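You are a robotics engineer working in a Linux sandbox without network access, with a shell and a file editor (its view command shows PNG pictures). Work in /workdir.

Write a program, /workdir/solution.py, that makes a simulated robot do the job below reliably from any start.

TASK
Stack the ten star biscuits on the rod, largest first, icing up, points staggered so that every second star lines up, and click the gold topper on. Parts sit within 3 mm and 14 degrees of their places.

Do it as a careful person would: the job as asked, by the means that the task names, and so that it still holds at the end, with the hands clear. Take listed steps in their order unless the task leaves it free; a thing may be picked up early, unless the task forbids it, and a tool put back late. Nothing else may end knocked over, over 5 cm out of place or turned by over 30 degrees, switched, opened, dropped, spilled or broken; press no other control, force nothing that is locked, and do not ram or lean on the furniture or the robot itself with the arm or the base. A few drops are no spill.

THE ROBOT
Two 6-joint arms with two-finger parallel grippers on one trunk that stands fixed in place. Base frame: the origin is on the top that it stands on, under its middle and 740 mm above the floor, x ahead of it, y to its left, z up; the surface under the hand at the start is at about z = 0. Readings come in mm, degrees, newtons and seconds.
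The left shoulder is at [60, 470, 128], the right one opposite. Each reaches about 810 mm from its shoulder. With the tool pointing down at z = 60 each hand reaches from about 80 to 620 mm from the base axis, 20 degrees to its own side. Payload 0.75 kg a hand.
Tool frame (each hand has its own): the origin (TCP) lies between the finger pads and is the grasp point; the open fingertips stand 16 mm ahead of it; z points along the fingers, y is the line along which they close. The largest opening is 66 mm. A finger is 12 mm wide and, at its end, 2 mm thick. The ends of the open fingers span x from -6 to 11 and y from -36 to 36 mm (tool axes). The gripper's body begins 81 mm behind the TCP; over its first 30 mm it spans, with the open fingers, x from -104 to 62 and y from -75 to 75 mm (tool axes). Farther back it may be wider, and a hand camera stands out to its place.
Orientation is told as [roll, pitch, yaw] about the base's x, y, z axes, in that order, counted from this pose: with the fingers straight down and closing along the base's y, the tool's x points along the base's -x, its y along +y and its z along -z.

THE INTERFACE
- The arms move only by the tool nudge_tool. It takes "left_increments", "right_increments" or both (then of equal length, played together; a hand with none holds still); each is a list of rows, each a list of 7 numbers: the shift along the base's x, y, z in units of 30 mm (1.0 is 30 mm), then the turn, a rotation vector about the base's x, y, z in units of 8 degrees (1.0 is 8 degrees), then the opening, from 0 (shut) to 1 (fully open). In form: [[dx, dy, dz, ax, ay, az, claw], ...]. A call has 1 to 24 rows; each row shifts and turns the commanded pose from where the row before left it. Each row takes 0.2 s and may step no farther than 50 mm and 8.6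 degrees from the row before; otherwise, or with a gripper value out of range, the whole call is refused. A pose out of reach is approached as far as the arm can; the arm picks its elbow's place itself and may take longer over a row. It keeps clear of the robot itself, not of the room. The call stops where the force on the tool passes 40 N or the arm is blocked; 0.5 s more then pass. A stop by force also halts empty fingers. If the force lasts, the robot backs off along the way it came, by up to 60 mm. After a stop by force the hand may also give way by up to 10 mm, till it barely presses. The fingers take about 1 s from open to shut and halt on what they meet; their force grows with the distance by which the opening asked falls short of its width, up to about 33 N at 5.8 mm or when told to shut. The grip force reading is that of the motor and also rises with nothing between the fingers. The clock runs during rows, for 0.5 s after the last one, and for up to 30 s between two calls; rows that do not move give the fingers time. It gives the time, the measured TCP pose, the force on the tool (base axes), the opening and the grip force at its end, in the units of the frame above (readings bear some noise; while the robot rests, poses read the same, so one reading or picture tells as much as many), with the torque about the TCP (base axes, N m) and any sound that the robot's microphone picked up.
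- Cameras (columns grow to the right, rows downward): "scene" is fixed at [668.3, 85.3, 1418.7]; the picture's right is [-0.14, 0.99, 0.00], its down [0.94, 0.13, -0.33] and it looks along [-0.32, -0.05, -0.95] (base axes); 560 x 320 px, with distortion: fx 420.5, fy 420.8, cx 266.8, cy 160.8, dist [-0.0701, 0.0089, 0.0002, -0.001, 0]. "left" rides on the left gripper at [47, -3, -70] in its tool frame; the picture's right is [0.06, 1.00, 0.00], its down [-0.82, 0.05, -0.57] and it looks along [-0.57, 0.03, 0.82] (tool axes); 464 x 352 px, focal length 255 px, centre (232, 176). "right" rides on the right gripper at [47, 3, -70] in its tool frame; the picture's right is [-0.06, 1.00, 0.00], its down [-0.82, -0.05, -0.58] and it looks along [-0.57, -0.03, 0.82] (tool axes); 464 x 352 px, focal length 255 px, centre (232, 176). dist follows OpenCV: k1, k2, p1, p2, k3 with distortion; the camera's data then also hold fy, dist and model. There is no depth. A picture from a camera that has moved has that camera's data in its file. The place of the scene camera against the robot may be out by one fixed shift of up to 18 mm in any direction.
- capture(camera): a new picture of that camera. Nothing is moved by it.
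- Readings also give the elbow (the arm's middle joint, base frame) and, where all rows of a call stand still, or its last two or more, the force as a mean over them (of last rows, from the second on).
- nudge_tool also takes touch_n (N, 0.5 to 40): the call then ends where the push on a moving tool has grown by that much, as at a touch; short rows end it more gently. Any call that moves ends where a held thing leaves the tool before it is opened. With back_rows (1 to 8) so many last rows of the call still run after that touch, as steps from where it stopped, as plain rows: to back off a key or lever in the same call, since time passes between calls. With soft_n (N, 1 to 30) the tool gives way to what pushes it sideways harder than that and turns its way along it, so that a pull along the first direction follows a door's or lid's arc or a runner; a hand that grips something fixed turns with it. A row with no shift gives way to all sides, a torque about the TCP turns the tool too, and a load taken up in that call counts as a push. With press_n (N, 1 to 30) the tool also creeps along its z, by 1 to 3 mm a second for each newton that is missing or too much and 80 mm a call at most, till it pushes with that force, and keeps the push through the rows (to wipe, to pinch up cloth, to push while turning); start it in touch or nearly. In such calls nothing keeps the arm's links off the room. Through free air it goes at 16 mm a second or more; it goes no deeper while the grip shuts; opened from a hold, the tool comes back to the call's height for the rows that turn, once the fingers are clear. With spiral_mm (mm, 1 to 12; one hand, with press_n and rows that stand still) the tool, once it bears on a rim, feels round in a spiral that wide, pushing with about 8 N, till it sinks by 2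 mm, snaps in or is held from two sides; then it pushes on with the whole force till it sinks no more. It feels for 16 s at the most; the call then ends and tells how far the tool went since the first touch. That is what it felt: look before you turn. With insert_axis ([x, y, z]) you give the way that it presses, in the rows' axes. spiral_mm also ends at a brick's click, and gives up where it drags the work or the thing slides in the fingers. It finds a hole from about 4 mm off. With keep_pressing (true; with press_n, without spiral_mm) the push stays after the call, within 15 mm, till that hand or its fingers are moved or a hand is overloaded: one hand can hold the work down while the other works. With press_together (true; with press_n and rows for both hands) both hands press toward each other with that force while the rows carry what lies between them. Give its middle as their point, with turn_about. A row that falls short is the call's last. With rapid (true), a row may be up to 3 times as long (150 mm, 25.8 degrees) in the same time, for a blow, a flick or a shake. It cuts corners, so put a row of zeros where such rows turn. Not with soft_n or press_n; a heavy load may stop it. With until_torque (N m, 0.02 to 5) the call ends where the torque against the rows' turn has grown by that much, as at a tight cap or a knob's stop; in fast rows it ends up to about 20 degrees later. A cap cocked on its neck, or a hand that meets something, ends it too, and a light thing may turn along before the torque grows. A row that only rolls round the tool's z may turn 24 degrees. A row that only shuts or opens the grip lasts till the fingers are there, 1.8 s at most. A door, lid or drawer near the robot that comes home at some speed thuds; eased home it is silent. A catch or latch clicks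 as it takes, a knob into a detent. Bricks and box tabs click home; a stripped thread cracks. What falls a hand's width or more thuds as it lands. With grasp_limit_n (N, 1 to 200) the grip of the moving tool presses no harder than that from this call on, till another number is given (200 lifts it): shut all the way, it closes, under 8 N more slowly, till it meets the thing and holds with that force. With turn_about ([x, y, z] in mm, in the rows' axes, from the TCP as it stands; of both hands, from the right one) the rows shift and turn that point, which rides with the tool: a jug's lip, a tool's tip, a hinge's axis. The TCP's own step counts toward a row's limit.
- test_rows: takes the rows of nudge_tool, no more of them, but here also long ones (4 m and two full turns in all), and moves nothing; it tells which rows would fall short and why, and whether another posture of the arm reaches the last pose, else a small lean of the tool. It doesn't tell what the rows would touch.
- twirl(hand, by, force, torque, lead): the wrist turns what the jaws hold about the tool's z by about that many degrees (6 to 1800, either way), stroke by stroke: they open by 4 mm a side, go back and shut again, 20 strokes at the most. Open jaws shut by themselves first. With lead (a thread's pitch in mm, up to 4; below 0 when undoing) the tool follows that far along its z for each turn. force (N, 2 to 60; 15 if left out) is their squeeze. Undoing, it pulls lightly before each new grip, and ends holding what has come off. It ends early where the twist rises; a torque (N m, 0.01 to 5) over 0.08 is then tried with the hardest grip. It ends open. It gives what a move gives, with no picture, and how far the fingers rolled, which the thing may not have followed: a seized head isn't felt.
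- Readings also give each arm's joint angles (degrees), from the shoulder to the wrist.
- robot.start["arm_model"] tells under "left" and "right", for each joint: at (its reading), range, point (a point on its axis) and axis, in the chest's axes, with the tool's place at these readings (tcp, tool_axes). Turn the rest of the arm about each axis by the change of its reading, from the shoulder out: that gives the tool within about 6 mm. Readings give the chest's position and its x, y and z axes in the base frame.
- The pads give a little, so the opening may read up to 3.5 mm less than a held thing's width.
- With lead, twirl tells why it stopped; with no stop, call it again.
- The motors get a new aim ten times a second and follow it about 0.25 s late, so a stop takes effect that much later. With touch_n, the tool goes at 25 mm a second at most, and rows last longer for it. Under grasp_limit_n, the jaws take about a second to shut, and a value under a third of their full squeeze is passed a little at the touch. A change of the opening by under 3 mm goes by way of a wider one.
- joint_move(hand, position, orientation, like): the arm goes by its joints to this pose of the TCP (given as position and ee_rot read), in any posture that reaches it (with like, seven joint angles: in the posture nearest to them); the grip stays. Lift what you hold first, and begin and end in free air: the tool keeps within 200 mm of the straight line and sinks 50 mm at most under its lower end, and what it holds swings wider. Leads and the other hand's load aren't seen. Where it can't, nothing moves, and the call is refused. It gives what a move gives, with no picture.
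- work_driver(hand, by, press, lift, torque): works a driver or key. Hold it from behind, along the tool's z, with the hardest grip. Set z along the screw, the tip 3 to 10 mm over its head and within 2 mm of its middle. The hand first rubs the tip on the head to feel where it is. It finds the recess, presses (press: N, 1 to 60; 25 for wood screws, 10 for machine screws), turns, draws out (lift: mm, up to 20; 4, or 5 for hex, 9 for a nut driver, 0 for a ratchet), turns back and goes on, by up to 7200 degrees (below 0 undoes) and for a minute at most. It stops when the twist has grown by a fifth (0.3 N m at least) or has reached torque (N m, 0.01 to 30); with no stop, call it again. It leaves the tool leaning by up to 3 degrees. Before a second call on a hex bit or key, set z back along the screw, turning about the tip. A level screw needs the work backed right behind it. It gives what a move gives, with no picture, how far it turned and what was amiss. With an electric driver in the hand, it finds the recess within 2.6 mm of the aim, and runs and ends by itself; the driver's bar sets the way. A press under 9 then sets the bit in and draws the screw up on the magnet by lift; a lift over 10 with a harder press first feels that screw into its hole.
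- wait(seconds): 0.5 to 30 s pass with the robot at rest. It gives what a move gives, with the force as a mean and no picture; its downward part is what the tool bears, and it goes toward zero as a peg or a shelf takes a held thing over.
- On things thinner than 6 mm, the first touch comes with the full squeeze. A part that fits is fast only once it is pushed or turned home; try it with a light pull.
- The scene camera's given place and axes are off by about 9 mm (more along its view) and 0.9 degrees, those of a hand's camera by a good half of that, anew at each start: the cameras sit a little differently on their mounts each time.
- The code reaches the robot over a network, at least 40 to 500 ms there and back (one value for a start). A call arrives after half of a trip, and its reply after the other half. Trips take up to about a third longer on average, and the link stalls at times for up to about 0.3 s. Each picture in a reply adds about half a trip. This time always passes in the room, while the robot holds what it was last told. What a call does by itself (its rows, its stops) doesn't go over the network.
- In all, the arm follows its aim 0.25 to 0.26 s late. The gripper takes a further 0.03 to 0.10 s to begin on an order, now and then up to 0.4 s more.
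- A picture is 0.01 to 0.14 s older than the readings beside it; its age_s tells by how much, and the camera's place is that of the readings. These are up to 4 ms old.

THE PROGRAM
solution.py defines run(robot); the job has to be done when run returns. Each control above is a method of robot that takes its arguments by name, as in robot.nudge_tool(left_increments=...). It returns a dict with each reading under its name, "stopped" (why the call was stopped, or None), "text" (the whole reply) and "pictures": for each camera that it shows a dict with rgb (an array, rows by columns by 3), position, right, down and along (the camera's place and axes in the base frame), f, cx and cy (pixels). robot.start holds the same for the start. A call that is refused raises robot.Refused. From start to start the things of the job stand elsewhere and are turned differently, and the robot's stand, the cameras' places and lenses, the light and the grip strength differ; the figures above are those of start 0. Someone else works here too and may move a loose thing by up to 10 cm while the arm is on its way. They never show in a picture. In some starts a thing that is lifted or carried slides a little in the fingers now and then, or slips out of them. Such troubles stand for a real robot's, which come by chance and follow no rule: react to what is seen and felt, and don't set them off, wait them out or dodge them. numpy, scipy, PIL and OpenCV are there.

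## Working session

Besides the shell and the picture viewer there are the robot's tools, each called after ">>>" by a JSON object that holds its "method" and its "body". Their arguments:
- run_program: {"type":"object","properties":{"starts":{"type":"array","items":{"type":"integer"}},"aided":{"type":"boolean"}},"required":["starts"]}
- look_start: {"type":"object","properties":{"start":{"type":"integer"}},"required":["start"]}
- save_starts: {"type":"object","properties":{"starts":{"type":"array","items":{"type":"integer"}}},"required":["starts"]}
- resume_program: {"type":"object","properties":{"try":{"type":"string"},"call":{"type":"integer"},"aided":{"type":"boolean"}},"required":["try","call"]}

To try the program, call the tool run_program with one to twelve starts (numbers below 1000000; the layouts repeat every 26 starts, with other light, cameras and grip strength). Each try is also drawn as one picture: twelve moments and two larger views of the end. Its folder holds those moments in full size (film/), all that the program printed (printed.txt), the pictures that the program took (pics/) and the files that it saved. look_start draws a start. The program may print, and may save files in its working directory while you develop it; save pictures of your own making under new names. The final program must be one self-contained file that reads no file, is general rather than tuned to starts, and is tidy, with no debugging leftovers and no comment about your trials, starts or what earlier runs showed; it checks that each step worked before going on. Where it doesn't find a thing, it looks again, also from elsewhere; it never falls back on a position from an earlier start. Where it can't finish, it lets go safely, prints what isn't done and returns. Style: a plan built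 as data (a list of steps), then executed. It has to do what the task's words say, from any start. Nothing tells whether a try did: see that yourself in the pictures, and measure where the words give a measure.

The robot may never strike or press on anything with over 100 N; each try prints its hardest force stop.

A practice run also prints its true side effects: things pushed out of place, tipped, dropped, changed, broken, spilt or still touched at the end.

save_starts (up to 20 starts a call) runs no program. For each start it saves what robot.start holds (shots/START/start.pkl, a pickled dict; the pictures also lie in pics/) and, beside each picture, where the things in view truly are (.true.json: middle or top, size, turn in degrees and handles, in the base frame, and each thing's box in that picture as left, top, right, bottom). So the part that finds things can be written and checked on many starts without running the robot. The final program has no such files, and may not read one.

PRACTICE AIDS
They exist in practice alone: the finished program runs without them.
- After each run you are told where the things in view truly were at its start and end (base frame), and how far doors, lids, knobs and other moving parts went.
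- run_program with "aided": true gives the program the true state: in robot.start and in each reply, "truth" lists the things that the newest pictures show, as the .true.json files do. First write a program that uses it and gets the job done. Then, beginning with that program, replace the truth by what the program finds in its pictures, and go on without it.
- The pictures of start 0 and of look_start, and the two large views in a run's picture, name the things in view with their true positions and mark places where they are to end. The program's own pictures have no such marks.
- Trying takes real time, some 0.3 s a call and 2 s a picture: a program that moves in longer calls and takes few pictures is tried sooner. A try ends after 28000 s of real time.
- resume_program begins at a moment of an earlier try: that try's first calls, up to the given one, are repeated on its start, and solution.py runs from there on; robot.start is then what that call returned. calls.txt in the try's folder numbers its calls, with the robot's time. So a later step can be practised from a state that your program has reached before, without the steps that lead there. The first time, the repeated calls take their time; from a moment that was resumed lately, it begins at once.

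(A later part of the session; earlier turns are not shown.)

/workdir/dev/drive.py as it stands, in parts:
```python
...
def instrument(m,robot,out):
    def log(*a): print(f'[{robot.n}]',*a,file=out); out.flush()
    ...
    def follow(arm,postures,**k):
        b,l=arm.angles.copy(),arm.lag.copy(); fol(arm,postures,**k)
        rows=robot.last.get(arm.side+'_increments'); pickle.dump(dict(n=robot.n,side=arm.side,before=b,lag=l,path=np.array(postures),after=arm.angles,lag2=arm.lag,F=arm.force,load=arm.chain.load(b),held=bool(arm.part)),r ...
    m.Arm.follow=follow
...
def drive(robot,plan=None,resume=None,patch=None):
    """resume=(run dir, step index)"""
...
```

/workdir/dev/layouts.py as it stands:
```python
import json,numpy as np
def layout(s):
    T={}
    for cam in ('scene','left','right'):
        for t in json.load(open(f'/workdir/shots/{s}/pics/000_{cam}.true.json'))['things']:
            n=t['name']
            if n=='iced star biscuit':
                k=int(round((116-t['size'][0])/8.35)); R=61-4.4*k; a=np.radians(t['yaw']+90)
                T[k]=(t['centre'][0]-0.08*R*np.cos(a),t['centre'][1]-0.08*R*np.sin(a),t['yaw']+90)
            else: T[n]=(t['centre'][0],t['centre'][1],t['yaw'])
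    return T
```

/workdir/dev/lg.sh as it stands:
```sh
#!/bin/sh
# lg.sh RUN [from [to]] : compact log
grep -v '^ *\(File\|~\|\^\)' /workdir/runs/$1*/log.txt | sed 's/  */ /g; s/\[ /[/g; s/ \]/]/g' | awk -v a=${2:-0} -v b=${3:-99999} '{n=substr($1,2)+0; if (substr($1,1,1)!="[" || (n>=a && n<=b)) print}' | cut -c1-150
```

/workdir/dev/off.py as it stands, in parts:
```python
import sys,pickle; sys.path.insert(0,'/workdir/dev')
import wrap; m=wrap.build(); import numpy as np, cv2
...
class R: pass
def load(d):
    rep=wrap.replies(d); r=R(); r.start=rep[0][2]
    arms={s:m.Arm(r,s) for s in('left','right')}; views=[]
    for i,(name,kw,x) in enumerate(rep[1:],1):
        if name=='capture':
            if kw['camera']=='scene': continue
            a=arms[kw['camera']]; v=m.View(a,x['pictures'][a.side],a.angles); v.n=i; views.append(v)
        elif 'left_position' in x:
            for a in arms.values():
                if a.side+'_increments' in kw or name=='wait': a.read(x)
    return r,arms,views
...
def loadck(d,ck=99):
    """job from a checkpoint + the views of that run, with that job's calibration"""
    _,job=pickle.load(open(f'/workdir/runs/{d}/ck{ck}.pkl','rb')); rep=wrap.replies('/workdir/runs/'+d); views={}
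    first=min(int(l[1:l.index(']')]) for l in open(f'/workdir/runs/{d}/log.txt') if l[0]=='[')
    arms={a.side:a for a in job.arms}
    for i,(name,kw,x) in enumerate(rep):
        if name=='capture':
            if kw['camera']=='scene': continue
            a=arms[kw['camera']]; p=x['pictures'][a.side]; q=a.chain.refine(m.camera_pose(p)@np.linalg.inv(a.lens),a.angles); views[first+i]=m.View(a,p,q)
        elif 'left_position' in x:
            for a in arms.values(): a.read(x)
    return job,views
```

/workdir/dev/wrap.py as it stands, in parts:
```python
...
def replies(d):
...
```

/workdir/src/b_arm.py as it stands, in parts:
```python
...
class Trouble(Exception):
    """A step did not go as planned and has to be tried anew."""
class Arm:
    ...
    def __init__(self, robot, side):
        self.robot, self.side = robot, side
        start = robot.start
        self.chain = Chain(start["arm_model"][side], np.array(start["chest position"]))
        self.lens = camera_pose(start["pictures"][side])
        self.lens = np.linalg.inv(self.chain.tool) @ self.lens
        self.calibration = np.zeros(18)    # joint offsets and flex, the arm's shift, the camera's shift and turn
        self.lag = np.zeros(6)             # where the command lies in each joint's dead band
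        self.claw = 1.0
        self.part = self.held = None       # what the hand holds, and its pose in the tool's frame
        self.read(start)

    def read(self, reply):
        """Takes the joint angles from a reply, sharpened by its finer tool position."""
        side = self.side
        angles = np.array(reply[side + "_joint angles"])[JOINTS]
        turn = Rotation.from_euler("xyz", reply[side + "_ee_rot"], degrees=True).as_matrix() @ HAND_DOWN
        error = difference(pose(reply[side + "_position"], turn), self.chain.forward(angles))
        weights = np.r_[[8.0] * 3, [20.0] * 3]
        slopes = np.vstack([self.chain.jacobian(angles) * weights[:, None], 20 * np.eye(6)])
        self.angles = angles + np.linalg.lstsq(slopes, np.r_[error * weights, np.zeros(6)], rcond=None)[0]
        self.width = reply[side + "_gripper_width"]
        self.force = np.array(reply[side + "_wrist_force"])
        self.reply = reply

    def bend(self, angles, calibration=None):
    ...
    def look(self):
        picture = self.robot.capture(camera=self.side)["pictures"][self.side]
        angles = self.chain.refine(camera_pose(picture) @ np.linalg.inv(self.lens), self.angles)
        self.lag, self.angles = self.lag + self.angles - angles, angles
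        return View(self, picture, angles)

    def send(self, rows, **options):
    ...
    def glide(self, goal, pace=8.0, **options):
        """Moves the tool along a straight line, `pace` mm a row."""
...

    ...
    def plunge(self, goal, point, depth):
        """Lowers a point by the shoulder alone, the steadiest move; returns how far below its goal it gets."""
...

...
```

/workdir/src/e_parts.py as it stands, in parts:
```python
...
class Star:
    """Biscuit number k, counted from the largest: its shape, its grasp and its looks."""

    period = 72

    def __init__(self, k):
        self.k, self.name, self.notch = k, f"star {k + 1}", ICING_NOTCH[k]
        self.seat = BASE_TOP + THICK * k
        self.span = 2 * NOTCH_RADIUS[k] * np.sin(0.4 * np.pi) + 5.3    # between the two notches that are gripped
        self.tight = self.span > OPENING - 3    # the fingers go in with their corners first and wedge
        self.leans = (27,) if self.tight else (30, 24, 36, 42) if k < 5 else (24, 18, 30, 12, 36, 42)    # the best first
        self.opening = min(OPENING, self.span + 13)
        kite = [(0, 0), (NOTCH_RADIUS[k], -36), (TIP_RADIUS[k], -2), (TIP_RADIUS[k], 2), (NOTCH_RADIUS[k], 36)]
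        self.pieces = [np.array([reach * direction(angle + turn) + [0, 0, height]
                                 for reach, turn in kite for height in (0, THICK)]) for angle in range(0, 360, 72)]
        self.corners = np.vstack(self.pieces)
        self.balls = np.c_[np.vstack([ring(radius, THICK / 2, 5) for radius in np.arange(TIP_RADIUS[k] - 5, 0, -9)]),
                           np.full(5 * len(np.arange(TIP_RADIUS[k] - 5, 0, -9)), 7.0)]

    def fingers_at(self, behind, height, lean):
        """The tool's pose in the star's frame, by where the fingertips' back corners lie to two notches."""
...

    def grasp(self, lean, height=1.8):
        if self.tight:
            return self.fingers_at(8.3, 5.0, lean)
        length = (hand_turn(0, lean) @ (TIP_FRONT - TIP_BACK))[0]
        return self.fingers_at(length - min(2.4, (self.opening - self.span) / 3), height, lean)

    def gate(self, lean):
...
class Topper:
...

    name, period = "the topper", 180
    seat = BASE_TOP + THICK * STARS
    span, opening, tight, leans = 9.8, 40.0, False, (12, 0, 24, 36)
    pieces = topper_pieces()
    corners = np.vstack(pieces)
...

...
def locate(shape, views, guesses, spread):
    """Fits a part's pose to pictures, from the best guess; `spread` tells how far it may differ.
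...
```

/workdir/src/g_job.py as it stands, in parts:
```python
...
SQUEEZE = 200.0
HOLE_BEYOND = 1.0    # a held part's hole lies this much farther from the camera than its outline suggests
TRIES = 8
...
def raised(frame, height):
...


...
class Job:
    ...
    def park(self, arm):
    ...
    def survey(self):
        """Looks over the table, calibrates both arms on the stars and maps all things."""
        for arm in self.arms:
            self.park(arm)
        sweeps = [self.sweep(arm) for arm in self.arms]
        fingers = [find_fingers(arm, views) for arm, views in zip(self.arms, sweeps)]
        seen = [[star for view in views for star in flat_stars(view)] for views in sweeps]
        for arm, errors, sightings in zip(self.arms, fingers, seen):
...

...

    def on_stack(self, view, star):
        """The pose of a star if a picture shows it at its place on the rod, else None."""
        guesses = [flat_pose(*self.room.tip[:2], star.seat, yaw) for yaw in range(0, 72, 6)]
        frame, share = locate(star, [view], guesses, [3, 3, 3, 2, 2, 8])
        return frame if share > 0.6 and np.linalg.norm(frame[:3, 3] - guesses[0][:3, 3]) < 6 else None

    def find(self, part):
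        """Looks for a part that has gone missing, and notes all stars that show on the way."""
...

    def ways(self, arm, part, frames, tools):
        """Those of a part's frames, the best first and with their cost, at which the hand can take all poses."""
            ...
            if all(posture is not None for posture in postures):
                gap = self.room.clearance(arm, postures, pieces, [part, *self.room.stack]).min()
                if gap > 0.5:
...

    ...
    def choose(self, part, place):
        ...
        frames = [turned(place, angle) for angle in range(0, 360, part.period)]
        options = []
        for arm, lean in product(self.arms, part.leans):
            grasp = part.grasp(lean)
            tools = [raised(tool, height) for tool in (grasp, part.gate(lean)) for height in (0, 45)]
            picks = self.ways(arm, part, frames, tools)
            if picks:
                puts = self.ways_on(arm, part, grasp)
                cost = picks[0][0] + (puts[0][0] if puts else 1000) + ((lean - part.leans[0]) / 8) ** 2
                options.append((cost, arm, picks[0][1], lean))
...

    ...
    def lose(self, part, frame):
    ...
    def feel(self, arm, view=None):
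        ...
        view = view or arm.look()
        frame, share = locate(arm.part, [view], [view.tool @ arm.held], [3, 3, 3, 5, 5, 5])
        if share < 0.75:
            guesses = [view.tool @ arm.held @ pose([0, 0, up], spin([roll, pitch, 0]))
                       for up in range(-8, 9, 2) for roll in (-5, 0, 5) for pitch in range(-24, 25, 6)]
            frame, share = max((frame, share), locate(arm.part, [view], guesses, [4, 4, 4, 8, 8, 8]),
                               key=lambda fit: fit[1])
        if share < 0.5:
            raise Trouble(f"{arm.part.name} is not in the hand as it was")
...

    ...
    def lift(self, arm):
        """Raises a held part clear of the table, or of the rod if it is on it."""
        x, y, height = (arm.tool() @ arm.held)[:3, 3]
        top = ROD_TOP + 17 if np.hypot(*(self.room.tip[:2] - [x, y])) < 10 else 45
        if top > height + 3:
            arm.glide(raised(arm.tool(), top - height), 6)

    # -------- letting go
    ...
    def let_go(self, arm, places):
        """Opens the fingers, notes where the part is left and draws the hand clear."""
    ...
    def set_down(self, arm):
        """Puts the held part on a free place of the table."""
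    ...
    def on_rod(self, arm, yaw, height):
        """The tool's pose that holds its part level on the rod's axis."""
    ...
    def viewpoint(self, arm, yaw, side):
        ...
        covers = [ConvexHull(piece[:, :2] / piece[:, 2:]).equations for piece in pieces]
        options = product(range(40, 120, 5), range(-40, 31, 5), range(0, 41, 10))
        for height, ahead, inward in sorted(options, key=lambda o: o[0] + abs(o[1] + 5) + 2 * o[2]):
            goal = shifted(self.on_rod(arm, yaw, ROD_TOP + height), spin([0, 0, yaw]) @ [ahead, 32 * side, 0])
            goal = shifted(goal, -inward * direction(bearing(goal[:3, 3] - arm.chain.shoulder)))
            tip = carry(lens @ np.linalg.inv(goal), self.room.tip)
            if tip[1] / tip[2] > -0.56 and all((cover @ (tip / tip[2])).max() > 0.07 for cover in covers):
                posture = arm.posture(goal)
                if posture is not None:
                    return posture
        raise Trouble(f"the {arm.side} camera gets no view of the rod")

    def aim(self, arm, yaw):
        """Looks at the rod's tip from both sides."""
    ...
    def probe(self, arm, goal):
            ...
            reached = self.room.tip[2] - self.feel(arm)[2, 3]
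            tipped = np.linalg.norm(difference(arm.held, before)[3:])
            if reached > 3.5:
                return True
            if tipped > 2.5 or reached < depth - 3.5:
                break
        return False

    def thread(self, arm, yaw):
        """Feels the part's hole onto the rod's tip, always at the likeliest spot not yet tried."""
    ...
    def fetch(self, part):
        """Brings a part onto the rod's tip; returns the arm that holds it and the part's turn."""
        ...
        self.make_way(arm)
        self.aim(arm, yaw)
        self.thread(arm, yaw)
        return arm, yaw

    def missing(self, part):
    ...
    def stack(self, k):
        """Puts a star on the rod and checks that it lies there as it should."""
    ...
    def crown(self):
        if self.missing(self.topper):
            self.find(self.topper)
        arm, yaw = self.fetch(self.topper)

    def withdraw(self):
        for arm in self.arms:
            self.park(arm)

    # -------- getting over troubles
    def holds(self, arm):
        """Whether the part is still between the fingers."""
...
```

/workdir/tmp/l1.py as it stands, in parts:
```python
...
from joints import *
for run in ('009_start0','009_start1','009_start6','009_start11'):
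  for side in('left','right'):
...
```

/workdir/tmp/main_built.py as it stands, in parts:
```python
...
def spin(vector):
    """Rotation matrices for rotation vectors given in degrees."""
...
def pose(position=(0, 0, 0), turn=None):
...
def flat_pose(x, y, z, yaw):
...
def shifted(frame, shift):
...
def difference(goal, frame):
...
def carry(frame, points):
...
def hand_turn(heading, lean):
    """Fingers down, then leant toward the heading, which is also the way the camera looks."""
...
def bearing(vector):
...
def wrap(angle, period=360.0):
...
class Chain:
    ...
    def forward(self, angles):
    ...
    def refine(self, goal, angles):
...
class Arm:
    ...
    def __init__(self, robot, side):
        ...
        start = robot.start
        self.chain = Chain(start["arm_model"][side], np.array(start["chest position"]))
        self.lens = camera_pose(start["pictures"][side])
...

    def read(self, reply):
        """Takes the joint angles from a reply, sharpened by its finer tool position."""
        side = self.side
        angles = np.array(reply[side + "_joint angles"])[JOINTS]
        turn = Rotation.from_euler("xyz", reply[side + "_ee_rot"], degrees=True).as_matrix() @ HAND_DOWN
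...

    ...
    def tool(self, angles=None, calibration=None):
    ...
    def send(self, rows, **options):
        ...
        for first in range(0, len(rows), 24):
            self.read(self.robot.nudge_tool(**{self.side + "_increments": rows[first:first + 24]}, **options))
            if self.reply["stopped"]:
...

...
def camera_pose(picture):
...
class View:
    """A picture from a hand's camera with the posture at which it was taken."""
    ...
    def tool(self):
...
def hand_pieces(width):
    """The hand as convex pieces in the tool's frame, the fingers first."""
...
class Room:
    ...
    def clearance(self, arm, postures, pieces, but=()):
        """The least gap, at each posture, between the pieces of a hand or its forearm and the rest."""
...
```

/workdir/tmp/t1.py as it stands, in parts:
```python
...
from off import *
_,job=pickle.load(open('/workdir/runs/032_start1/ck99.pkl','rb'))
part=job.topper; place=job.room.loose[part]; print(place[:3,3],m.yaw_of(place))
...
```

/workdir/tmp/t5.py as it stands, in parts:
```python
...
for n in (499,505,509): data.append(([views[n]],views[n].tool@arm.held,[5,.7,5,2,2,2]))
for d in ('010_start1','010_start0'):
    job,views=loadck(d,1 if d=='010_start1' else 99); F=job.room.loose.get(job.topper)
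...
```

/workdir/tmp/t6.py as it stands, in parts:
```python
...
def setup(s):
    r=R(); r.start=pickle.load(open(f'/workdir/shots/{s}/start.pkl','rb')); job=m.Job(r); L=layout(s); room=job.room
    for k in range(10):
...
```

```bash
cd /workdir && cat > tmp/t8.py <<'E'
import sys; sys.path.insert(0,'/workdir/dev')
from off import *
_,job=pickle.load(open('runs/032_start1/ck99.pkl','rb')); arms={a.side:a for a in job.arms}
rep=wrap.replies('runs/032_start1'); log=open('runs/032_start1/log.txt').read().split('\n')
kind={}
for l in log:
    if l.startswith('['):
        n=int(l[1:l.index(']')]); kind.setdefault(n,l.split(']',1)[1].split()[:2])
rows=[]
for i,(name,kw,x) in enumerate(rep):
    if name=='capture':
        a=arms[kw['camera']]; p=x['pictures'][a.side]; q=a.chain.refine(m.camera_pose(p)@np.linalg.inv(a.lens),a.angles)
        if rep[i-1][0]=='nudge_tool' and 'plunge' in kind.get(52+i-1,[''])[0] and kind[52+i-1][1]=='2.5':
            T0,T1=a.tool(a.angles),a.tool(q); B=m.spin([0,0,-m.bearing(-T0[:3,0])]); 
            print(52+i,a.side,(q-a.angles).round(2),(B@(m.carry(T1,[0,0,25])-m.carry(T0,[0,0,25]))).round(1),'age',p.get('age_s'))
    elif 'left_position' in x:
        for a in arms.values(): a.read(x)
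E
python tmp/t8.py; dev/lg.sh 032 147 156;  dev/lg.sh 032 361 384
```

```text
78 right [-0.01 -0.05  0.09 -0.02 -0.    0.06] [-0.2 -0.4 -0. ] age 0.1
117 right [-0.03  0.05 -0.01 -0.04 -0.02 -0.03] [ 0.1 -0.4 -0.4] age 0.097
154 left [ 0.13  0.1  -0.3   0.02  0.2   0.11] [ 0.1 -1.4  0.8] age 0.113
168 left [ 0.11  0.1  -0.3  -0.    0.24  0.04] [ 0.  -1.   0.8] age 0.104
204 right [-0.05  0.04 -0.   -0.03 -0.04 -0.03] [ 0.2 -0.5 -0.2] age 0.102
213 right [-0.04 -0.    0.01 -0.05  0.04 -0.01] [-0.2 -0.5 -0.1] age 0.12
223 right [-0.03  0.1  -0.15 -0.08  0.09 -0.03] [ 0.4 -0.6 -0. ] age 0.108
257 left [ 0.1   0.1  -0.28 -0.03  0.19  0.05] [ 0.2 -1.   0.7] age 0.122
291 right [-0.04 -0.02  0.05 -0.03  0.03 -0.01] [-0.4 -0.4 -0.2] age 0.104
301 right [-0.03  0.03 -0.06 -0.02  0.06 -0.02] [ 0.  -0.3  0.1] age 0.12
334 left [ 0.08  0.16 -0.32 -0.01  0.15  0.05] [ 0.5 -1.1  0.5] age 0.12
367 left [ 0.21  0.08 -0.31 -0.14  0.16  0.33] [ 1.1 -1.3  1.1] age 0.121
380 left [ 0.19  0.15 -0.38 -0.04  0.21  0.25] [ 1.2 -1.4  0.9] age 0.104
393 left [ 0.17  0.15 -0.3  -0.05  0.16  0.2 ] [ 1.  -1.2  0.4] age 0.118
402 left [ 0.18  0.2  -0.41 -0.05  0.17  0.2 ] [ 1.3 -1.2  0.5] age 0.112
431 left [ 0.11  0.15 -0.38 -0.02  0.21  0.1 ] [ 0.4 -1.2  0.8] age 0.116
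442 left [ 0.11  0.2  -0.42 -0.05  0.2   0.11] [ 0.6 -1.2  0.6] age 0.124
473 left [ 0.2   0.19 -0.43 -0.1   0.2   0.28] [ 1.3 -1.2  0.8] age 0.115
[147] glide z=188.3 err [-2. -0.1 -5.9 0.1 0.5 -0.1] F [0.4 -0.7 5.4]
[148] locate star 3 [258. 1.9 162.6 0.5 0.2 -39.2] 1.00 in hand [15.6 0.5 -21.6 0. 5.5 1.2] w 56.9
[149] plunge -5.5 err [-3. -0.1 3.1 0.5 0.8 -0.] F [-1.3 5.9 1.]
[152] centre err [0.2 0.3 4. 0.6 0.1 0.2] q [74. 12. 89. -23. 58. 41.]
[153] plunge 2.5 err [0.1 -0.7 -1.5 1. 0.7 -0.2] F [-1. 0.9 3.4]
[154] locate star 3 [259.9 -1.9 152.7 1.2 -0.1 -39.3] 1.00 in hand [15.5 0.5 -21.6 0. 5.5 1.2] w 56.9
[155] plunge 4.5 err [0.6 0.1 -3.3 1.3 0.8 0.1] F [-2.9 15. -0.2]
[156] locate star 3 [261.4 -1.5 151.7 -0.8 -2.9 -39.1] 1.00 in hand [16.1 0.4 -20.2 -0. 1.9 1.1] w 56.9
[156] PROBE star 3 left False
[361] glide z=189.9 err [-1.3 -0.5 2.3 -0.6 0.3 0.4] F [6.7 -12.4 2.6]
[362] locate star 8 [257.4 1.6 172.2 0.2 0.6 -74.8] 0.96 in hand [13.5 0.2 -22. -0. 5.3 0.7] w 34.3
[363] plunge -5.5 err [-1.3 -2.6 2.1 -0.5 1.9 0.2] F [-0.7 3.2 1.9]
[365] centre err [0.4 -0.2 2.7 0.1 1.4 0.2] q [65. 10. 91. 4. 54. -15.]
[366] plunge 2.5 err [1.3 -0.1 -3.5 0.1 1.8 0.2] F [1.2 -2.8 6.2]
[367] locate star 8 [259.6 -2.7 151.6 1.6 0.4 -74.8] 0.98 in hand [13.5 0.2 -22. -0.1 5.2 0.7] w 34.3
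[368] plunge 4.5 err [1.3 0.4 -5.2 0.2 2. 0.3] F [-0.6 5. 3.2]
[369] locate star 8 [260.3 -2.8 150.6 -2.2 -0.5 -75.3] 0.98 in hand [14.2 0.1 -20.7 -0.2 1. 0.2] w 34.5
[369] PROBE star 8 left False
[370] glide z=180.5 err [0.1 -0.8 -0.8 -0. 0. 0.] F [0.6 -1. -6.7]
[371] glide z=189.5 err [-0.7 -0.5 -3.3 -0. 0.5 -0.1] F [-5.8 11.1 -4.7]
[372] locate star 8 [258.3 0.7 167. 0.5 0.1 -74.9] 0.98 in hand [13.8 0.1 -20.5 -0.1 1.1 0.4] w 34.5
[373] plunge -5.5 err [-0.7 -1.9 2.1 -0. 1.8 0.] F [-1.5 6.6 0.8]
[378] centre err [0.5 -0.2 3.8 0.2 1.6 0.] q [65. 13. 86. 2. 60. -13.]
[379] plunge 2.5 err [1. -1. -2.2 0.2 2.2 -0.] F [-0.7 2. 3.7]
[380] locate star 8 [258.5 -2.6 152.5 2.1 0.4 -75.1] 1.00 in hand [14.2 0.1 -20.7 -0.2 0.9 0.3] w 34.5
[381] plunge 4.5 err [2.3 -0.1 -3.9 0.2 2.4 0.2] F [-3.5 13.1 -0.9]
[382] locate star 8 [260. -3.8 150.8 1.4 -0. -74.9] 0.98 in hand [14.3 0.1 -20.4 -0. 0. 0.3] w 34.5
[383] plunge 9.0 err [3.5 0.6 -5.8 0. 2.9 0.3] F [-6.3 16.3 2.2]
[384] locate star 8 [260.9 -4.4 151.2 -4.3 -1.4 -74.9] 0.98 in hand [14.4 0.1 -18. 0.1 -6.4 0.2] w 34.5
[384] PROBE star 8 left False
```

```bash
cd /workdir && cat > tmp/t8.py <<'E'
import sys; sys.path.insert(0,'/workdir/dev')
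from off import *
from scipy.spatial.transform import Rotation
_,job=pickle.load(open('runs/032_start1/ck99.pkl','rb')); arms={a.side:a for a in job.arms}
def rp(x,side): return m.pose(x[side+'_position'],Rotation.from_euler('xyz',x[side+'_ee_rot'],degrees=True).as_matrix()@m.HAND_DOWN)
for s in (1,0,3,6):
  st=pickle.load(open(f'shots/{s}/start.pkl','rb')); r=R(); r.start=st
  for side in arms:
    a=m.Arm(r,side); print(s,side,st['arm_model'][side]['tcp'],st['chest position'],st[side+'_position'],m.difference(rp(st,side),a.chain.tool),'lens',a.lens[:3,3],(np.linalg.inv(rp(st,side))@m.camera_pose(st['pictures'][side]))[:3,3])
print(st['arm_model']['left'], {k:v for k,v in st['pictures']['left'].items() if k!='rgb'})
rep=wrap.replies('runs/032_start1'); D={'left':[],'right':[]}; E={'left':[],'right':[]}
for i,(name,kw,x) in enumerate(rep):
    if name=='capture' and rep[i-1][0]=='nudge_tool':
        a=arms[kw['camera']]; T=rp(rep[i-1][2],a.side); D[a.side].append(m.difference(np.linalg.inv(T)@m.camera_pose(x['pictures'][a.side]),a.lens))
        E[a.side].append(m.difference(T,a.chain.forward(np.array(rep[i-1][2][a.side+'_joint angles'])[m.JOINTS])))
        if i<20: print(sorted(k for k in x if k!='pictures'))
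for s in D: print(s,np.mean(D[s],0),np.std(D[s],0),'\n   fk',np.mean(E[s],0),np.std(E[s],0))
E
python tmp/t8.py | cut -c1-900 | uniq
```

```text
1 left [315.5, 275.1, 192.8] [0.2, -0.0, 128.0] [315.5, 275.2, 320.7] [-0.2   0.1  -0.1   0.03 -0.01 -0.04] lens [ 48.79  -3.12 -68.97] [ 48.58  -3.22 -69.08]
1 right [395.9, -469.9, 76.8] [0.2, -0.0, 128.0] [395.8, -469.9, 204.9] [-0.3   0.    0.1   0.05 -0.04 -0.02] lens [ 46.95   3.02 -70.06] [ 46.6    3.06 -70.  ]
0 left [342.9, 90.3, 90.8] [0.1, 0.1, 128.1] [342.7, 90.6, 218.9] [-0.3   0.2   0.   -0.01 -0.05 -0.01] lens [ 48.83  -3.64 -69.16] [ 48.48  -3.86 -69.21]
0 right [327.8, -136.0, 122.4] [0.1, 0.1, 128.1] [327.7, -136.0, 250.4] [-0.2  -0.1  -0.1  -0.02  0.    0.03] lens [ 46.98   2.95 -70.01] [ 46.78   3.05 -70.11]
3 left [373.4, 188.7, 91.7] [-0.0, 0.0, 127.8] [373.4, 188.6, 219.7] [ 0.   -0.1   0.2  -0.02 -0.02  0.05] lens [ 47.92  -3.83 -69.5 ] [ 47.91  -3.72 -69.31]
3 right [275.1, -92.4, 137.7] [-0.0, 0.0, 127.8] [275.2, -92.3, 265.8] [ 0.1   0.1   0.3  -0.01 -0.05  0.05] lens [ 47.22   3.2  -70.25] [ 47.25   3.13 -69.99]
6 left [321.4, 148.9, 91.3] [-0.1, 0.0, 128.1] [321.3, 148.6, 219.3] [ 0.   -0.3  -0.1  -0.02 -0.03 -0.02] lens [ 46.63  -3.94 -69.41] [ 46.6   -3.67 -69.53]
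6 right [272.2, -100.5, 143.4] [-0.1, 0.0, 128.1] [272.1, -100.5, 271.4] [ 0.    0.   -0.1  -0.02  0.03 -0.01] lens [ 47.35   3.18 -69.83] [ 47.38   3.15 -69.91]
{'at': [50.81, 11.21, 0.0, 77.22, 0.12, 92.34, 50.68], 'range': [[-175.0, 175.0], [-104.0, 70.0], [0.0, 0.0], [2.0, 178.0], [-175.0, 175.0], [-105.0, 126.0], [-175.0, 175.0]], 'point': [[60.0, 470.0, -48.0], [60.0, 470.0, 0.0], [60.0, 470.0, 0.0], [133.8, 379.5, 282.7], [260.1, 224.6, 288.2], [323.3, 147.1, 291.0], [322.2, 148.1, 186.3]], 'axis': [[0.0, 0.0, -1.0], [0.775, 0.6319, 0.0], [0.0, 0.0, 0.0], [0.775, 0.6319, 0.0], [-0.6317, 0.7747, -0.0275], [0.7751, 0.6319, -0.002], [0.01, -0.009, 0.9999]], 'slides': [False, False, False, False, False, False, False], 'tcp': [321.4, 148.9, 91.3], 'tool_axes': [[-1.0, 0.0015, 0.0092], [0.0015, 1.0, 0.009], [-0.0092, 0.009, -0.9999]]} {'position': array([275.3, 144.4, 289.2]), 'right': array([-0.06,  1.  ,  0.01]), 'down': array([0.82, 0.04, 0.57]), 'along': array([ 0.57,  0.04, -0.82]), 'f': 254.6, 'cx': 232.0, 'cy': 176.0, 'age_s': 0.062}
['stopped', 'taken', 'text']
left [-0.82 -0.97 -0.49  0.02 -0.01  0.  ] [0.49 0.24 0.52 0.05 0.07 0.04] 
   fk [-0.16  0.01  0.09 -0.   -0.01  0.01] [0.29 0.22 0.35 0.06 0.05 0.05]
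right [ 0.07 -0.33  0.1   0.04  0.02 -0.01] [0.37 0.35 0.37 0.05 0.06 0.05] 
   fk [-0.23  0.02 -0.02 -0.   -0.01  0.01] [0.24 0.23 0.31 0.05 0.05 0.05]
```

```bash
cd /workdir && cat > tmp/t8.py <<'E'
import sys; sys.path.insert(0,'/workdir/dev')
from off import *
from scipy.spatial.transform import Rotation
def rp(x,side): return m.pose(x[side+'_position'],Rotation.from_euler('xyz',x[side+'_ee_rot'],degrees=True).as_matrix()@m.HAND_DOWN)
for runs in (('010_start1','032_start1'),('010_start0',),('009_start6',),('009_start11',)):
  for side in ('left','right'):
    A=[];b=[];info=[]
    for d in runs:
        rep=wrap.replies('runs/'+d)
        for i,(name,kw,x) in enumerate(rep):
            if name=='capture' and kw['camera']==side and rep[i-1][0]=='nudge_tool':
                T=rp(rep[i-1][2],side); c=x['pictures'][side]['position']; A.append(np.c_[T[:3,:3],np.eye(3)]); b.append(c-T[:3,3]); info.append((T,T[:3,:3].T@(c-T[:3,3])))
    A=np.vstack(A); b=np.concatenate(b); x1=np.linalg.lstsq(A[:,:3],b,rcond=None)[0]; x2=np.linalg.lstsq(A,b,rcond=None)[0]
    print(runs[0],side,len(b)//3,x1,(A[:,:3]@x1-b).reshape(-1,3).std(0),'|',x2,(A@x2-b).reshape(-1,3).std(0))
    if runs[0]=='010_start1' and side=='left':
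        for T,l in info[:12]+info[12::6]: print('   ',T[:3,3].round(0),round(m.bearing(-T[:3,0])),l)
E
python tmp/t8.py
```

```text
010_start1 left 91 [ 47.95  -4.05 -69.45] [0.32 0.5  0.5 ] | [ 47.43  -2.84 -69.92  -1.26  -0.47  -0.69] [0.21 0.24 0.48]
    [259. 487. 282.] -15 [ 48.83  -3.34 -69.88]
    [248. 487. 291.] 40 [ 48.22  -2.06 -69.08]
    [433. 295. 291.] -60 [ 46.77  -4.11 -69.71]
    [412. 222. 239.] 0 [ 49.05  -3.52 -69.65]
    [400. 189. 297.] -4 [ 48.56  -3.26 -69.4 ]
    [454.  73. 216.] -46 [ 48.3   -4.22 -69.19]
    [406. 181. 233.] -75 [ 47.72  -4.47 -69.36]
    [109. 194. 237.] -100 [ 46.4   -4.49 -69.23]
    [ 82. 211. 251.] -50 [ 47.54  -4.26 -69.56]
    [ 77. 274. 313.] -65 [ 47.84  -4.02 -69.43]
    [101. 242. 285.] -44 [ 47.94  -3.36 -68.7 ]
    [222. 356. 313.] -71 [ 47.44  -4.14 -69.78]
    [471. 379.  65.] -43 [ 48.11  -4.17 -68.81]
    [255.  16. 174.] -44 [ 48.29  -4.33 -69.72]
    [256.  16.  71.] -44 [ 48.26  -3.95 -69.57]
    [290.  31. 220.] -42 [ 48.46  -3.75 -69.47]
    [244.  28. 151.] -42 [ 48.4   -4.   -70.06]
    [258.  18. 184.] -42 [ 48.42  -4.16 -69.36]
    [ 173. -166.   68.] -62 [ 48.13  -4.3  -68.9 ]
    [261.  20. 169.] -79 [ 47.4   -4.37 -69.5 ]
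    [262.  19. 184.] -77 [ 47.3   -4.16 -69.75]
    [260.  26. 182.] -76 [ 47.23  -4.14 -69.59]
    [257.  17. 186.] -44 [ 48.21  -4.13 -69.48]
    [260.  15. 143.] -44 [ 48.12  -4.01 -69.44]
    [293.  33. 212.] -77 [ 47.64  -3.77 -69.13]
    [262.  26. 212.] -76 [ 47.23  -4.37 -69.69]
010_start1 right 73 [ 47.04   2.72 -69.98] [0.29 0.33 0.43] | [ 47.38   2.9  -70.02   0.4    0.22   0.09] [0.28 0.28 0.42]
010_start0 left 12 [ 47.71  -4.05 -69.25] [0.57 0.68 0.3 ] | [ 47.38  -2.9  -70.21  -1.4   -0.73  -1.04] [0.25 0.15 0.18]
010_start0 right 14 [ 47.     2.84 -70.12] [0.32 0.24 0.33] | [ 47.3    2.96 -70.02   0.38   0.15   0.14] [0.33 0.22 0.26]
009_start6 left 16 [ 46.35  -3.34 -69.51] [0.5  0.36 0.44] | [ 47.4   -2.88 -70.27   0.65  -1.16  -0.9 ] [0.19 0.22 0.21]
009_start6 right 16 [ 47.29   3.16 -70.18] [0.22 0.24 0.15] | [ 47.29   3.02 -70.24  -0.1    0.15  -0.06] [0.22 0.24 0.15]
009_start11 left 16 [ 49.96  -2.54 -68.04] [0.61 0.52 0.36] | [ 48.98  -2.92 -69.06  -0.9    1.16  -0.98] [0.18 0.2  0.26]
009_start11 right 16 [ 47.21   2.41 -70.27] [0.17 0.28 0.13] | [ 47.35   2.71 -69.98   0.39  -0.18   0.29] [0.14 0.21 0.11]
```

```bash
cd /workdir
python - <<'E'
def sub(f,a,b,n=1):
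    s=open(f).read(); assert s.count(a)>=1,(f,a); open(f,'w').write(s.replace(a,b))
f='src/b_arm.py'
sub(f,'''        picture = self.robot.capture(camera=self.side)["pictures"][self.side]
        angles = self.chain.refine(camera_pose(picture) @ np.linalg.inv(self.lens), self.angles)
        self.lag, self.angles = self.lag + self.angles - angles, angles
        return View(self, picture, angles)
''','''        reply = self.robot.capture(camera=self.side)
        self.sounds += reply.get("heard", "")
        return View(self, reply["pictures"][self.side], self.angles)
''')
sub(f,'''        self.read(start)
''','''        self.sounds = ""
        self.read(start)
''')
sub(f,'''        self.reply = reply
''','''        self.sounds += reply.get("heard", "")
        self.reply = reply
''')
f='src/e_parts.py'
sub(f,'''    period = 72

''','''    period, play = 72, [3, 3, 3, 5, 5, 5]    # its symmetry, and how it may shift and turn in the fingers

''')
sub(f,'''        self.leans = (27,) if self.tight else (30, 24, 36, 42) if k < 5 else (24, 18, 30, 12, 36, 42)    # the best first
''','''        self.lean = 27 if self.tight else 30 if k < 5 else 24    # of the hand that holds it best
        self.leans = (self.lean,) if self.tight else (-12, 0, 12, 18, 24, 30, 36, 42)
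''')
sub(f,'''        length = (hand_turn(0, lean) @ (TIP_FRONT - TIP_BACK))[0]
        return self.fingers_at(length - min(2.4, (self.opening - self.span) / 3), height, lean)
''','''        length, _, rise = hand_turn(0, lean) @ (TIP_FRONT - TIP_BACK)
        return self.fingers_at(length - min(2.4, (self.opening - self.span) / 3), height - min(0, rise), lean)
''')
sub(f,'''    name, period = "the topper", 180
''','''    name, period, play = "the topper", 180, [3, 3, 3, 0.3, 0.3, 0.3]
''')
sub(f,"span, opening, tight, leans = 9.8, 40.0, False, (12, 0, 24, 36)","span, opening, tight = 9.8, 40.0, False\n    lean, leans = 16, (-12, 0, 12, 24, 36)")
f='src/g_job.py'
sub(f,"HOLE_BEYOND = 1.0","HOLE_BEYOND = 0.6")
sub(f,'''    def ways(self, arm, part, frames, tools):''','''    def at_rod(self, frame):
        return np.linalg.norm(frame[:2, 3] - self.room.tip[:2]) < 10

    def ways(self, arm, part, frames, tools):''')
sub(f,"gap = self.room.clearance(arm, postures, pieces, [part, *self.room.stack]).min()","gap = self.room.clearance(arm, postures, pieces, [part, *(self.room.stack if self.at_rod(frame) else ())]).min()")
sub(f,'''        options = []
        for arm, lean in product(self.arms, part.leans):
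            grasp = part.grasp(lean)
''','''        options = []
        for lean, arm in product(sorted(part.leans, key=lambda lean: abs(lean - part.lean)), self.arms):
            grasp, oddness = part.grasp(lean), ((lean - part.lean) / 8) ** 2
            if any(option[0] < oddness for option in options):
                break
''')
sub(f,"+ ((lean - part.leans[0]) / 8) ** 2","+ oddness")
sub(f,'''        frame, share = locate(arm.part, [view], [view.tool @ arm.held], [3, 3, 3, 5, 5, 5])
        if share < 0.75:
            guesses = [view.tool @ arm.held @ pose([0, 0, up], spin([roll, pitch, 0]))
                       for up in range(-8, 9, 2) for roll in (-5, 0, 5) for pitch in range(-24, 25, 6)]
            frame, share = max((frame, share), locate(arm.part, [view], guesses, [4, 4, 4, 8, 8, 8]),
                               key=lambda fit: fit[1])
''','''        frame, share = locate(arm.part, [view], [view.tool @ arm.held], arm.part.play)
        if share < 0.7:
            pivot = pose(TIP_FRONT - [0, 0, 3])
            guesses = [raised(view.tool @ pivot @ pose(turn=spin([roll, pitch, 0])) @ np.linalg.inv(pivot) @ arm.held, up)
                       for up in range(-8, 9, 2) for roll in (-5, 0, 5) for pitch in range(-30, 31, 6)]
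            other, better = locate(arm.part, [view], guesses, 1.5 * np.array(arm.part.play))
            if better > share + 0.1:
                frame, share = other, better
''')
sub(f,'''        x, y, height = (arm.tool() @ arm.held)[:3, 3]
        top = ROD_TOP + 17 if np.hypot(*(self.room.tip[:2] - [x, y])) < 10 else 45
        if top > height + 3:
            arm.glide(raised(arm.tool(), top - height), 6)
''','''        frame = arm.tool() @ arm.held
        rise = (ROD_TOP + 17 if self.at_rod(frame) else 45) - frame[2, 3]
        if rise > 3:
            arm.glide(raised(arm.tool(), rise), 6)
''')
sub(f,'''        options = product(range(40, 120, 5), range(-40, 31, 5), range(0, 41, 10))
        for height, ahead, inward in sorted(options, key=lambda o: o[0] + abs(o[1] + 5) + 2 * o[2]):
            goal = shifted(self.on_rod(arm, yaw, ROD_TOP + height), spin([0, 0, yaw]) @ [ahead, 32 * side, 0])
''','''        options = product(range(40, 120, 5), range(-40, 31, 5), range(0, 41, 10), (32, 50, 68))
        for height, ahead, inward, aside in sorted(options, key=lambda o: o[0] + abs(o[1] + 5) + 2 * o[2] + 1.5 * o[3]):
            goal = shifted(self.on_rod(arm, yaw, ROD_TOP + height), spin([0, 0, yaw]) @ [ahead, aside * side, 0])
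''')
sub(f,'''            if tip[1] / tip[2] > -0.56 and all((cover @ (tip / tip[2])).max() > 0.07 for cover in covers):
                posture = arm.posture(goal)
                if posture is not None:
                    return posture
''','''            tip /= tip[2]
            if tip[1] > -0.56 and abs(tip[0]) < 0.7 and all((cover @ tip).max() > 0.07 for cover in covers):
                posture = arm.posture(goal)
                if posture is not None and self.room.clearance(arm, [posture], body)[0] > 8:
                    return posture
''')
sub(f,'''        options = product(range(40, 120, 5)''','''        body = hand_pieces(arm.width) + [carry(arm.held, arm.part.corners)]
        options = product(range(40, 120, 5)''')
sub(f,'''            tipped = np.linalg.norm(difference(arm.held, before)[3:])
            if reached > 3.5:
                return True
            if tipped > 2.5 or reached < depth - 3.5:
''','''            slip = difference(arm.held, before)
            if reached > 3.5:
                return True
            if np.linalg.norm(slip[3:]) > 2.5 or np.linalg.norm(slip[:2]) > 2 or reached < depth - 3.5:
''')
sub(f,'''        self.aim(arm, yaw)
        self.thread(arm, yaw)
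''','''        self.aim(arm, yaw)
        arm.sounds = ""
        self.thread(arm, yaw)
''')
sub(f,'''        if self.missing(self.topper):
            self.find(self.topper)
        arm, yaw = self.fetch(self.topper)

    def withdraw(self):
        for arm in self.arms:
            self.park(arm)
''','''        """Presses the topper onto the rod until it clicks, and checks that it stays there."""
        if self.missing(self.topper):
            self.find(self.topper)
        if not any(self.clicked(arm) for arm in self.arms):
            arm, yaw = self.fetch(self.topper)
            for depth in np.arange(9, 18, 1.5):
                if not self.clicked(arm):
                    arm.plunge(self.on_rod(arm, yaw, self.room.tip[2]), arm.held[:3, 3], depth)
            if not self.clicked(arm):
                raise Trouble("the topper does not click")
        arm = next(arm for arm in self.arms if self.clicked(arm))
        if arm.part:
            self.let_go(arm, self.room.stack)
        if self.on_stack(arm.look(), self.topper) is None:
            arm.sounds = ""
            self.lose(self.topper, self.room.stack[self.topper])
            raise Trouble("the topper does not show on the rod")

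    def clicked(self, arm):
        """Whether the topper was heard to click in this hand."""
        ours = arm.part is self.topper or self.topper in self.room.stack
        return ours and ("snap" in arm.sounds or "click" in arm.sounds)

    def withdraw(self):
        """Puts down what a hand still holds and takes both hands clear."""
        for arm in self.arms:
            if arm.part:
                self.set_down(arm)
            self.park(arm)
''')
sub(f,'''    def on_stack(self, view, star):
        """The pose of a star if a picture shows it at its place on the rod, else None."""
        guesses = [flat_pose(*self.room.tip[:2], star.seat, yaw) for yaw in range(0, 72, 6)]
        frame, share = locate(star, [view], guesses, [3, 3, 3, 2, 2, 8])
''','''    def on_stack(self, view, part):
        """The pose of a part if a picture shows it at its place on the rod, else None."""
        guesses = [flat_pose(*self.room.tip[:2], part.seat, yaw) for yaw in range(0, part.period, 6)]
        frame, share = locate(part, [view], guesses, [3, 3, 3, 2, 2, 8])
''')
sub(f,'''        for arm in self.arms:
            if arm.part and self.holds(arm):
''','''        for arm in self.arms:
            if self.clicked(arm):
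                continue
            if arm.part and self.holds(arm):
''')
s=open('dev/off.py').read()
s=s.replace("q=a.chain.refine(m.camera_pose(p)@np.linalg.inv(a.lens),a.angles); views[first+i]=m.View(a,p,q)","views[first+i]=m.View(a,p,a.angles)")
open('dev/off.py','w').write(s)
s=open('dev/drive.py').read()
s=s.replace("        rows=robot.last.get(","        if arm.reply.get('heard'): log('HEARD',arm.reply['heard'])\n        rows=robot.last.get(")
open('dev/drive.py','w').write(s)
E
(OMP_NUM_THREADS=1 python dev/dry.py $(seq 0 12) > tmp/d1.txt 2>&1 & OMP_NUM_THREADS=1 python dev/dry.py $(seq 13 25) > tmp/d2.txt 2>&1; wait); cat tmp/d1.txt tmp/d2.txt
cat > solution.py <<'E'
import sys; sys.path.insert(0,'/workdir/dev')
import drive
def run(robot): drive.drive(robot,patch=lambda m:setattr(m,'TRIES',4))
E
```

```text
0 r27(cost 12) r30(5s) l30 r24 l24 r18 r24 r18 l24 r24 l24
1 r27(cost 11) r30 l30 r30 l24 r24(4s) l24 l30 l18 l18 l24
2 r27(cost 11) l30 l30 l24 l30(6s) l30 l18 r18 r24 l18 r24
3 r27(cost 11) l24 l24 r30 l24 r18 l24 r18 l24 r18 r12
4 l27(cost 11)(6s) r30 l24 r24 l24(gap 2) r18 l24 r18 l24 l24 r12
5 r27(gap 5)(cost 12) r30(4s) l30(7s) r24 [star 5: the left arm has no clear way] r24 l24 r18 l18 r24 r12
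6 r27(gap -4)(cost 11) l30 l30 l30 l30 r18 r24 r24(6s) l18 r30 l12
7 r27(cost 10) l24 l30 r30 l18 l24 l24 r24 l18 r30 l0
8 [star 1: the left camera gets no view of the rod] r30 l30 r24 l30 r24 r24 r18 l30 r24 r12
9 r27(gap 4)(cost 10) l24 l24 r24 l24 l24 l24 r18 l24 l30 l12
10 r27(cost 11) r30 l30 r24 l12 r30 r18 r18 l24 r18 r12
11 r27(cost 11) l24 l30 r30 l24 r18 l24 l24 l18 r24 l12
12 r27(gap -5)(cost 12) r30 l30 r24 l24 r18 l24 l18 l18 r24 l12
13 r27(cost 12) r30(4s) l30 r24 l24 r18 r24 r24 l18 r24 l24
14 r27(cost 11) r30 l30 l30 l24(5s) r18 l24 r24 l18 l36 l12
15 r27(cost 11) l24 l30 r30 l30(gap 7) r18 l24 r18 l24 l24 l12
16 r27(cost 11) r30 l30 r24 l30 r18 l24 r18 l24 r24 l12
17 r27(cost 11) l30 l30 r24 r24 r18 l30 r18 l24 r24 l24(6s)
18 r27(cost 11) r30 l30 l24 l36(gap 5)(6s) r12 l24 r18 l18 r18 l24(6s)
19 r27(cost 10)(4s) l24 l30 l30 l12 l24 l24 r18(gap 6) l18 r18 l12
20 r27(cost 12) r30 l30 r24 l24 r18 r30 r24 l24 l24 r12
21 star 9 unknown
22 r27(gap -4)(cost 11) r30(4s) l30 r24 l24 l30 l24 r24 r30 r18 l12
23 r27(cost 12) r30 l36 r24 l30 r18 r24 r18 l24 r18 l24
24 r27(cost 11) r30 l30 r24 l30 l24 l24 l24 l18 r24 l12
25 r27(gap 2)(cost 10)(5s) l24(gap 7) l30 l24 l18(gap 0)(4s) l24 l18 r18 r24 r24 l12
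```

>>> {"method": "run_program", "body": {"starts": [2,3,7,10]}}

```text
start 2: the program ran to its end; ended at 810 s after 550 calls; force stops 0; side effects: none; picture: runs/038_start2/film.png
truly, at the start (base frame, mm): biscuit tree stand middle [211.0, -15.0, 77.0], turned -78.0 degrees; iced star biscuit middle [237.0, -341.0, 6.0], turned 174.0 degrees; iced star biscuit middle [52.0, 179.0, 6.0], turned -139.0 degrees; iced star biscuit middle [514.0, 297.0, 6.0], turned -164.0 degrees; iced star biscuit middle [372.0, 14.0, 6.0], turned -9.0 degrees; iced star biscuit middle [213.0, 381.0, 6.0], turned 145.0 degrees; iced star biscuit middle [134.0, -210.0, 6.0], turned 33.0 degrees; iced star biscuit middle [381.0, 193.0, 6.0], turned 73.0 degrees; iced star biscuit middle [409.0, -222.0, 6.0], turned -45.0 degrees; iced star biscuit middle [486.0, -131.0, 6.0], turned -8.0 degrees; iced star biscuit middle [284.0, 163.0, 6.0], turned 77.0 degrees; star topper middle [200.0, 108.0, 23.0], turned 23.0 degrees
truly, at the end (base frame, mm): biscuit tree stand middle [210.0, -16.0, 77.0], turned -78.0 degrees; iced star biscuit middle [214.0, -13.0, 28.0], turned -62.0 degrees; iced star biscuit middle [214.0, -17.0, 40.0], turned -98.0 degrees; iced star biscuit middle [213.0, -18.0, 52.0], turned -134.0 degrees; iced star biscuit middle [212.0, -12.0, 64.0], turned -26.0 degrees; iced star biscuit middle [209.0, -12.0, 76.0], turned 10.0 degrees; iced star biscuit middle [208.0, -13.0, 88.0], turned 46.0 degrees; iced star biscuit middle [207.0, -15.0, 100.0], turned 79.0 degrees; iced star biscuit middle [211.0, -14.0, 112.0], turned -25.0 degrees; iced star biscuit middle [208.0, -16.0, 124.0], turned 79.0 degrees; iced star biscuit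 middle [209.0, -15.0, 136.0], turned 46.0 degrees; star topper middle [210.0, -16.0, 166.0], turned 75.0 degrees
stack: star 1 has to be gripped anew
stack: star 1 has to be gripped anew
stack: the rod is not where it was

start 3: the program ran to its end; ended at 753 s after 388 calls; force stops 0; side effects: st star0 is still touched; picture: runs/038_start3/film.png
truly, at the start (base frame, mm): biscuit tree stand middle [185.0, 23.0, 77.0], turned 35.0 degrees; iced star biscuit middle [116.0, -271.0, 6.0], turned -100.0 degrees; iced star biscuit middle [321.0, 460.0, 6.0], turned -76.0 degrees; iced star biscuit middle [446.0, 295.0, 6.0], turned -125.0 degrees; iced star biscuit middle [521.0, -113.0, 6.0], turned -3.0 degrees; iced star biscuit middle [265.0, 264.0, 6.0], turned -176.0 degrees; iced star biscuit middle [346.0, -169.0, 6.0], turned -139.0 degrees; iced star biscuit middle [512.0, 56.0, 6.0], turned 71.0 degrees; iced star biscuit middle [282.0, -407.0, 6.0], turned -112.0 degrees; iced star biscuit middle [400.0, -65.0, 6.0], turned -21.0 degrees; iced star biscuit middle [403.0, -312.0, 6.0], turned 47.0 degrees; star topper middle [256.0, -207.0, 23.0], turned -47.0 degrees
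truly, at the end (base frame, mm): biscuit tree stand middle [74.0, -275.0, 77.0], turned 31.0 degrees; iced star biscuit middle [274.0, -454.0, 277.0], turned 78.0 degrees; iced star biscuit middle [321.0, 460.0, 6.0], turned -76.0 degrees; iced star biscuit middle [446.0, 295.0, 6.0], turned -125.0 degrees; iced star biscuit middle [521.0, -113.0, 6.0], turned -3.0 degrees; iced star biscuit middle [265.0, 264.0, 6.0], turned -176.0 degrees; iced star biscuit middle [350.0, -177.0, 6.0], turned -146.0 degrees; iced star biscuit middle [512.0, 56.0, 6.0], turned 71.0 degrees; iced star biscuit middle [282.0, -407.0, 6.0], turned -112.0 degrees; iced star biscuit middle [400.0, -65.0, 6.0], turned -21.0 degrees; iced star biscuit middle [403.0, -312.0, 6.0], turned 47.0 degrees; star topper middle [256.0, -207.0, 23.0], turned -47.0 degrees
stack: star 1 has to be gripped anew
stack: star 1 sticks on the rod
stack: star 1 is nowhere to be seen
stack: star 1 is nowhere to be seen

start 7: the program ran to its end; ended at 122 s after 75 calls; force stops 0; side effects: st star0 is still touched; picture: runs/038_start7/film.png
truly, at the start (base frame, mm): biscuit tree stand middle [293.0, 105.0, 77.0], turned -4.0 degrees; iced star biscuit middle [175.0, -209.0, 6.0], turned 14.0 degrees; iced star biscuit middle [64.0, 208.0, 6.0], turned -99.0 degrees; iced star biscuit middle [472.0, 367.0, 6.0], turned -144.0 degrees; iced star biscuit middle [530.0, -104.0, 6.0], turned 111.0 degrees; iced star biscuit middle [301.0, 340.0, 6.0], turned 109.0 degrees; iced star biscuit middle [347.0, -61.0, 6.0], turned -151.0 degrees; iced star biscuit middle [435.0, 65.0, 6.0], turned 10.0 degrees; iced star biscuit middle [348.0, -167.0, 6.0], turned -81.0 degrees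; iced star biscuit middle [463.0, 246.0, 6.0], turned -124.0 degrees; iced star biscuit middle [567.0, -201.0, 6.0], turned -1.0 degrees; star topper middle [216.0, 417.0, 23.0], turned 121.0 degrees
truly, at the end (base frame, mm): biscuit tree stand middle [293.0, 105.0, 77.0], turned -4.0 degrees; iced star biscuit middle [177.0, -219.0, 50.0], turned 16.0 degrees; iced star biscuit middle [64.0, 208.0, 6.0], turned -99.0 degrees; iced star biscuit middle [472.0, 367.0, 6.0], turned -144.0 degrees; iced star biscuit middle [530.0, -104.0, 6.0], turned 111.0 degrees; iced star biscuit middle [301.0, 340.0, 6.0], turned 109.0 degrees; iced star biscuit middle [347.0, -61.0, 6.0], turned -151.0 degrees; iced star biscuit middle [435.0, 65.0, 6.0], turned 10.0 degrees; iced star biscuit middle [348.0, -167.0, 6.0], turned -81.0 degrees; iced star biscuit middle [463.0, 246.0, 6.0], turned -124.0 degrees; iced star biscuit middle [567.0, -201.0, 6.0], turned -1.0 degrees; star topper middle [216.0, 417.0, 23.0], turned 121.0 degrees
stack: the right camera gets no view of the rod
stack: the right camera gets no view of the rod
stack: the right camera gets no view of the rod
stack: the right camera gets no view of the rod

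start 10: the program ran to its end; ended at 640 s after 335 calls; force stops 0; side effects: st star2 is still touched; picture: runs/038_start10/film.png
truly, at the start (base frame, mm): biscuit tree stand middle [264.0, -29.0, 77.0], turned -92.0 degrees; iced star biscuit middle [53.0, -279.0, 6.0], turned 133.0 degrees; iced star biscuit middle [182.0, 195.0, 6.0], turned -71.0 degrees; iced star biscuit middle [417.0, 314.0, 6.0], turned -8.0 degrees; iced star biscuit middle [470.0, -211.0, 6.0], turned 51.0 degrees; iced star biscuit middle [224.0, 342.0, 6.0], turned 174.0 degrees; iced star biscuit middle [550.0, -20.0, 6.0], turned -14.0 degrees; iced star biscuit middle [396.0, -34.0, 6.0], turned 83.0 degrees; iced star biscuit middle [376.0, -326.0, 6.0], turned 14.0 degrees; iced star biscuit middle [378.0, 99.0, 6.0], turned -58.0 degrees; iced star biscuit middle [279.0, -170.0, 6.0], turned -81.0 degrees; star topper middle [248.0, -230.0, 23.0], turned 115.0 degrees
truly, at the end (base frame, mm): biscuit tree stand middle [263.0, -32.0, 77.0], turned -92.0 degrees; iced star biscuit middle [260.0, -37.0, 28.0], turned 157.0 degrees; iced star biscuit middle [268.0, -33.0, 40.0], turned -95.0 degrees; iced star biscuit middle [304.0, 27.0, 206.0], turned -59.0 degrees; iced star biscuit middle [470.0, -211.0, 6.0], turned 51.0 degrees; iced star biscuit middle [224.0, 342.0, 6.0], turned 174.0 degrees; iced star biscuit middle [550.0, -20.0, 6.0], turned -14.0 degrees; iced star biscuit middle [396.0, -34.0, 6.0], turned 83.0 degrees; iced star biscuit middle [376.0, -326.0, 6.0], turned 14.0 degrees; iced star biscuit middle [378.0, 99.0, 6.0], turned -58.0 degrees; iced star biscuit middle [279.0, -170.0, 6.0], turned -81.0 degrees; star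 topper middle [248.0, -230.0, 23.0], turned 115.0 degrees
survey: the left camera does not show the fingers
survey: the left camera does not show the fingers
survey: the left camera does not show the fingers
stack: star 1 sticks in the open fingers
stack: the rod is not where it was
stack: the rod is not where it was
stack: the rod is not where it was
stack: the rod is not where it was
stack: the rod is not where it was
```

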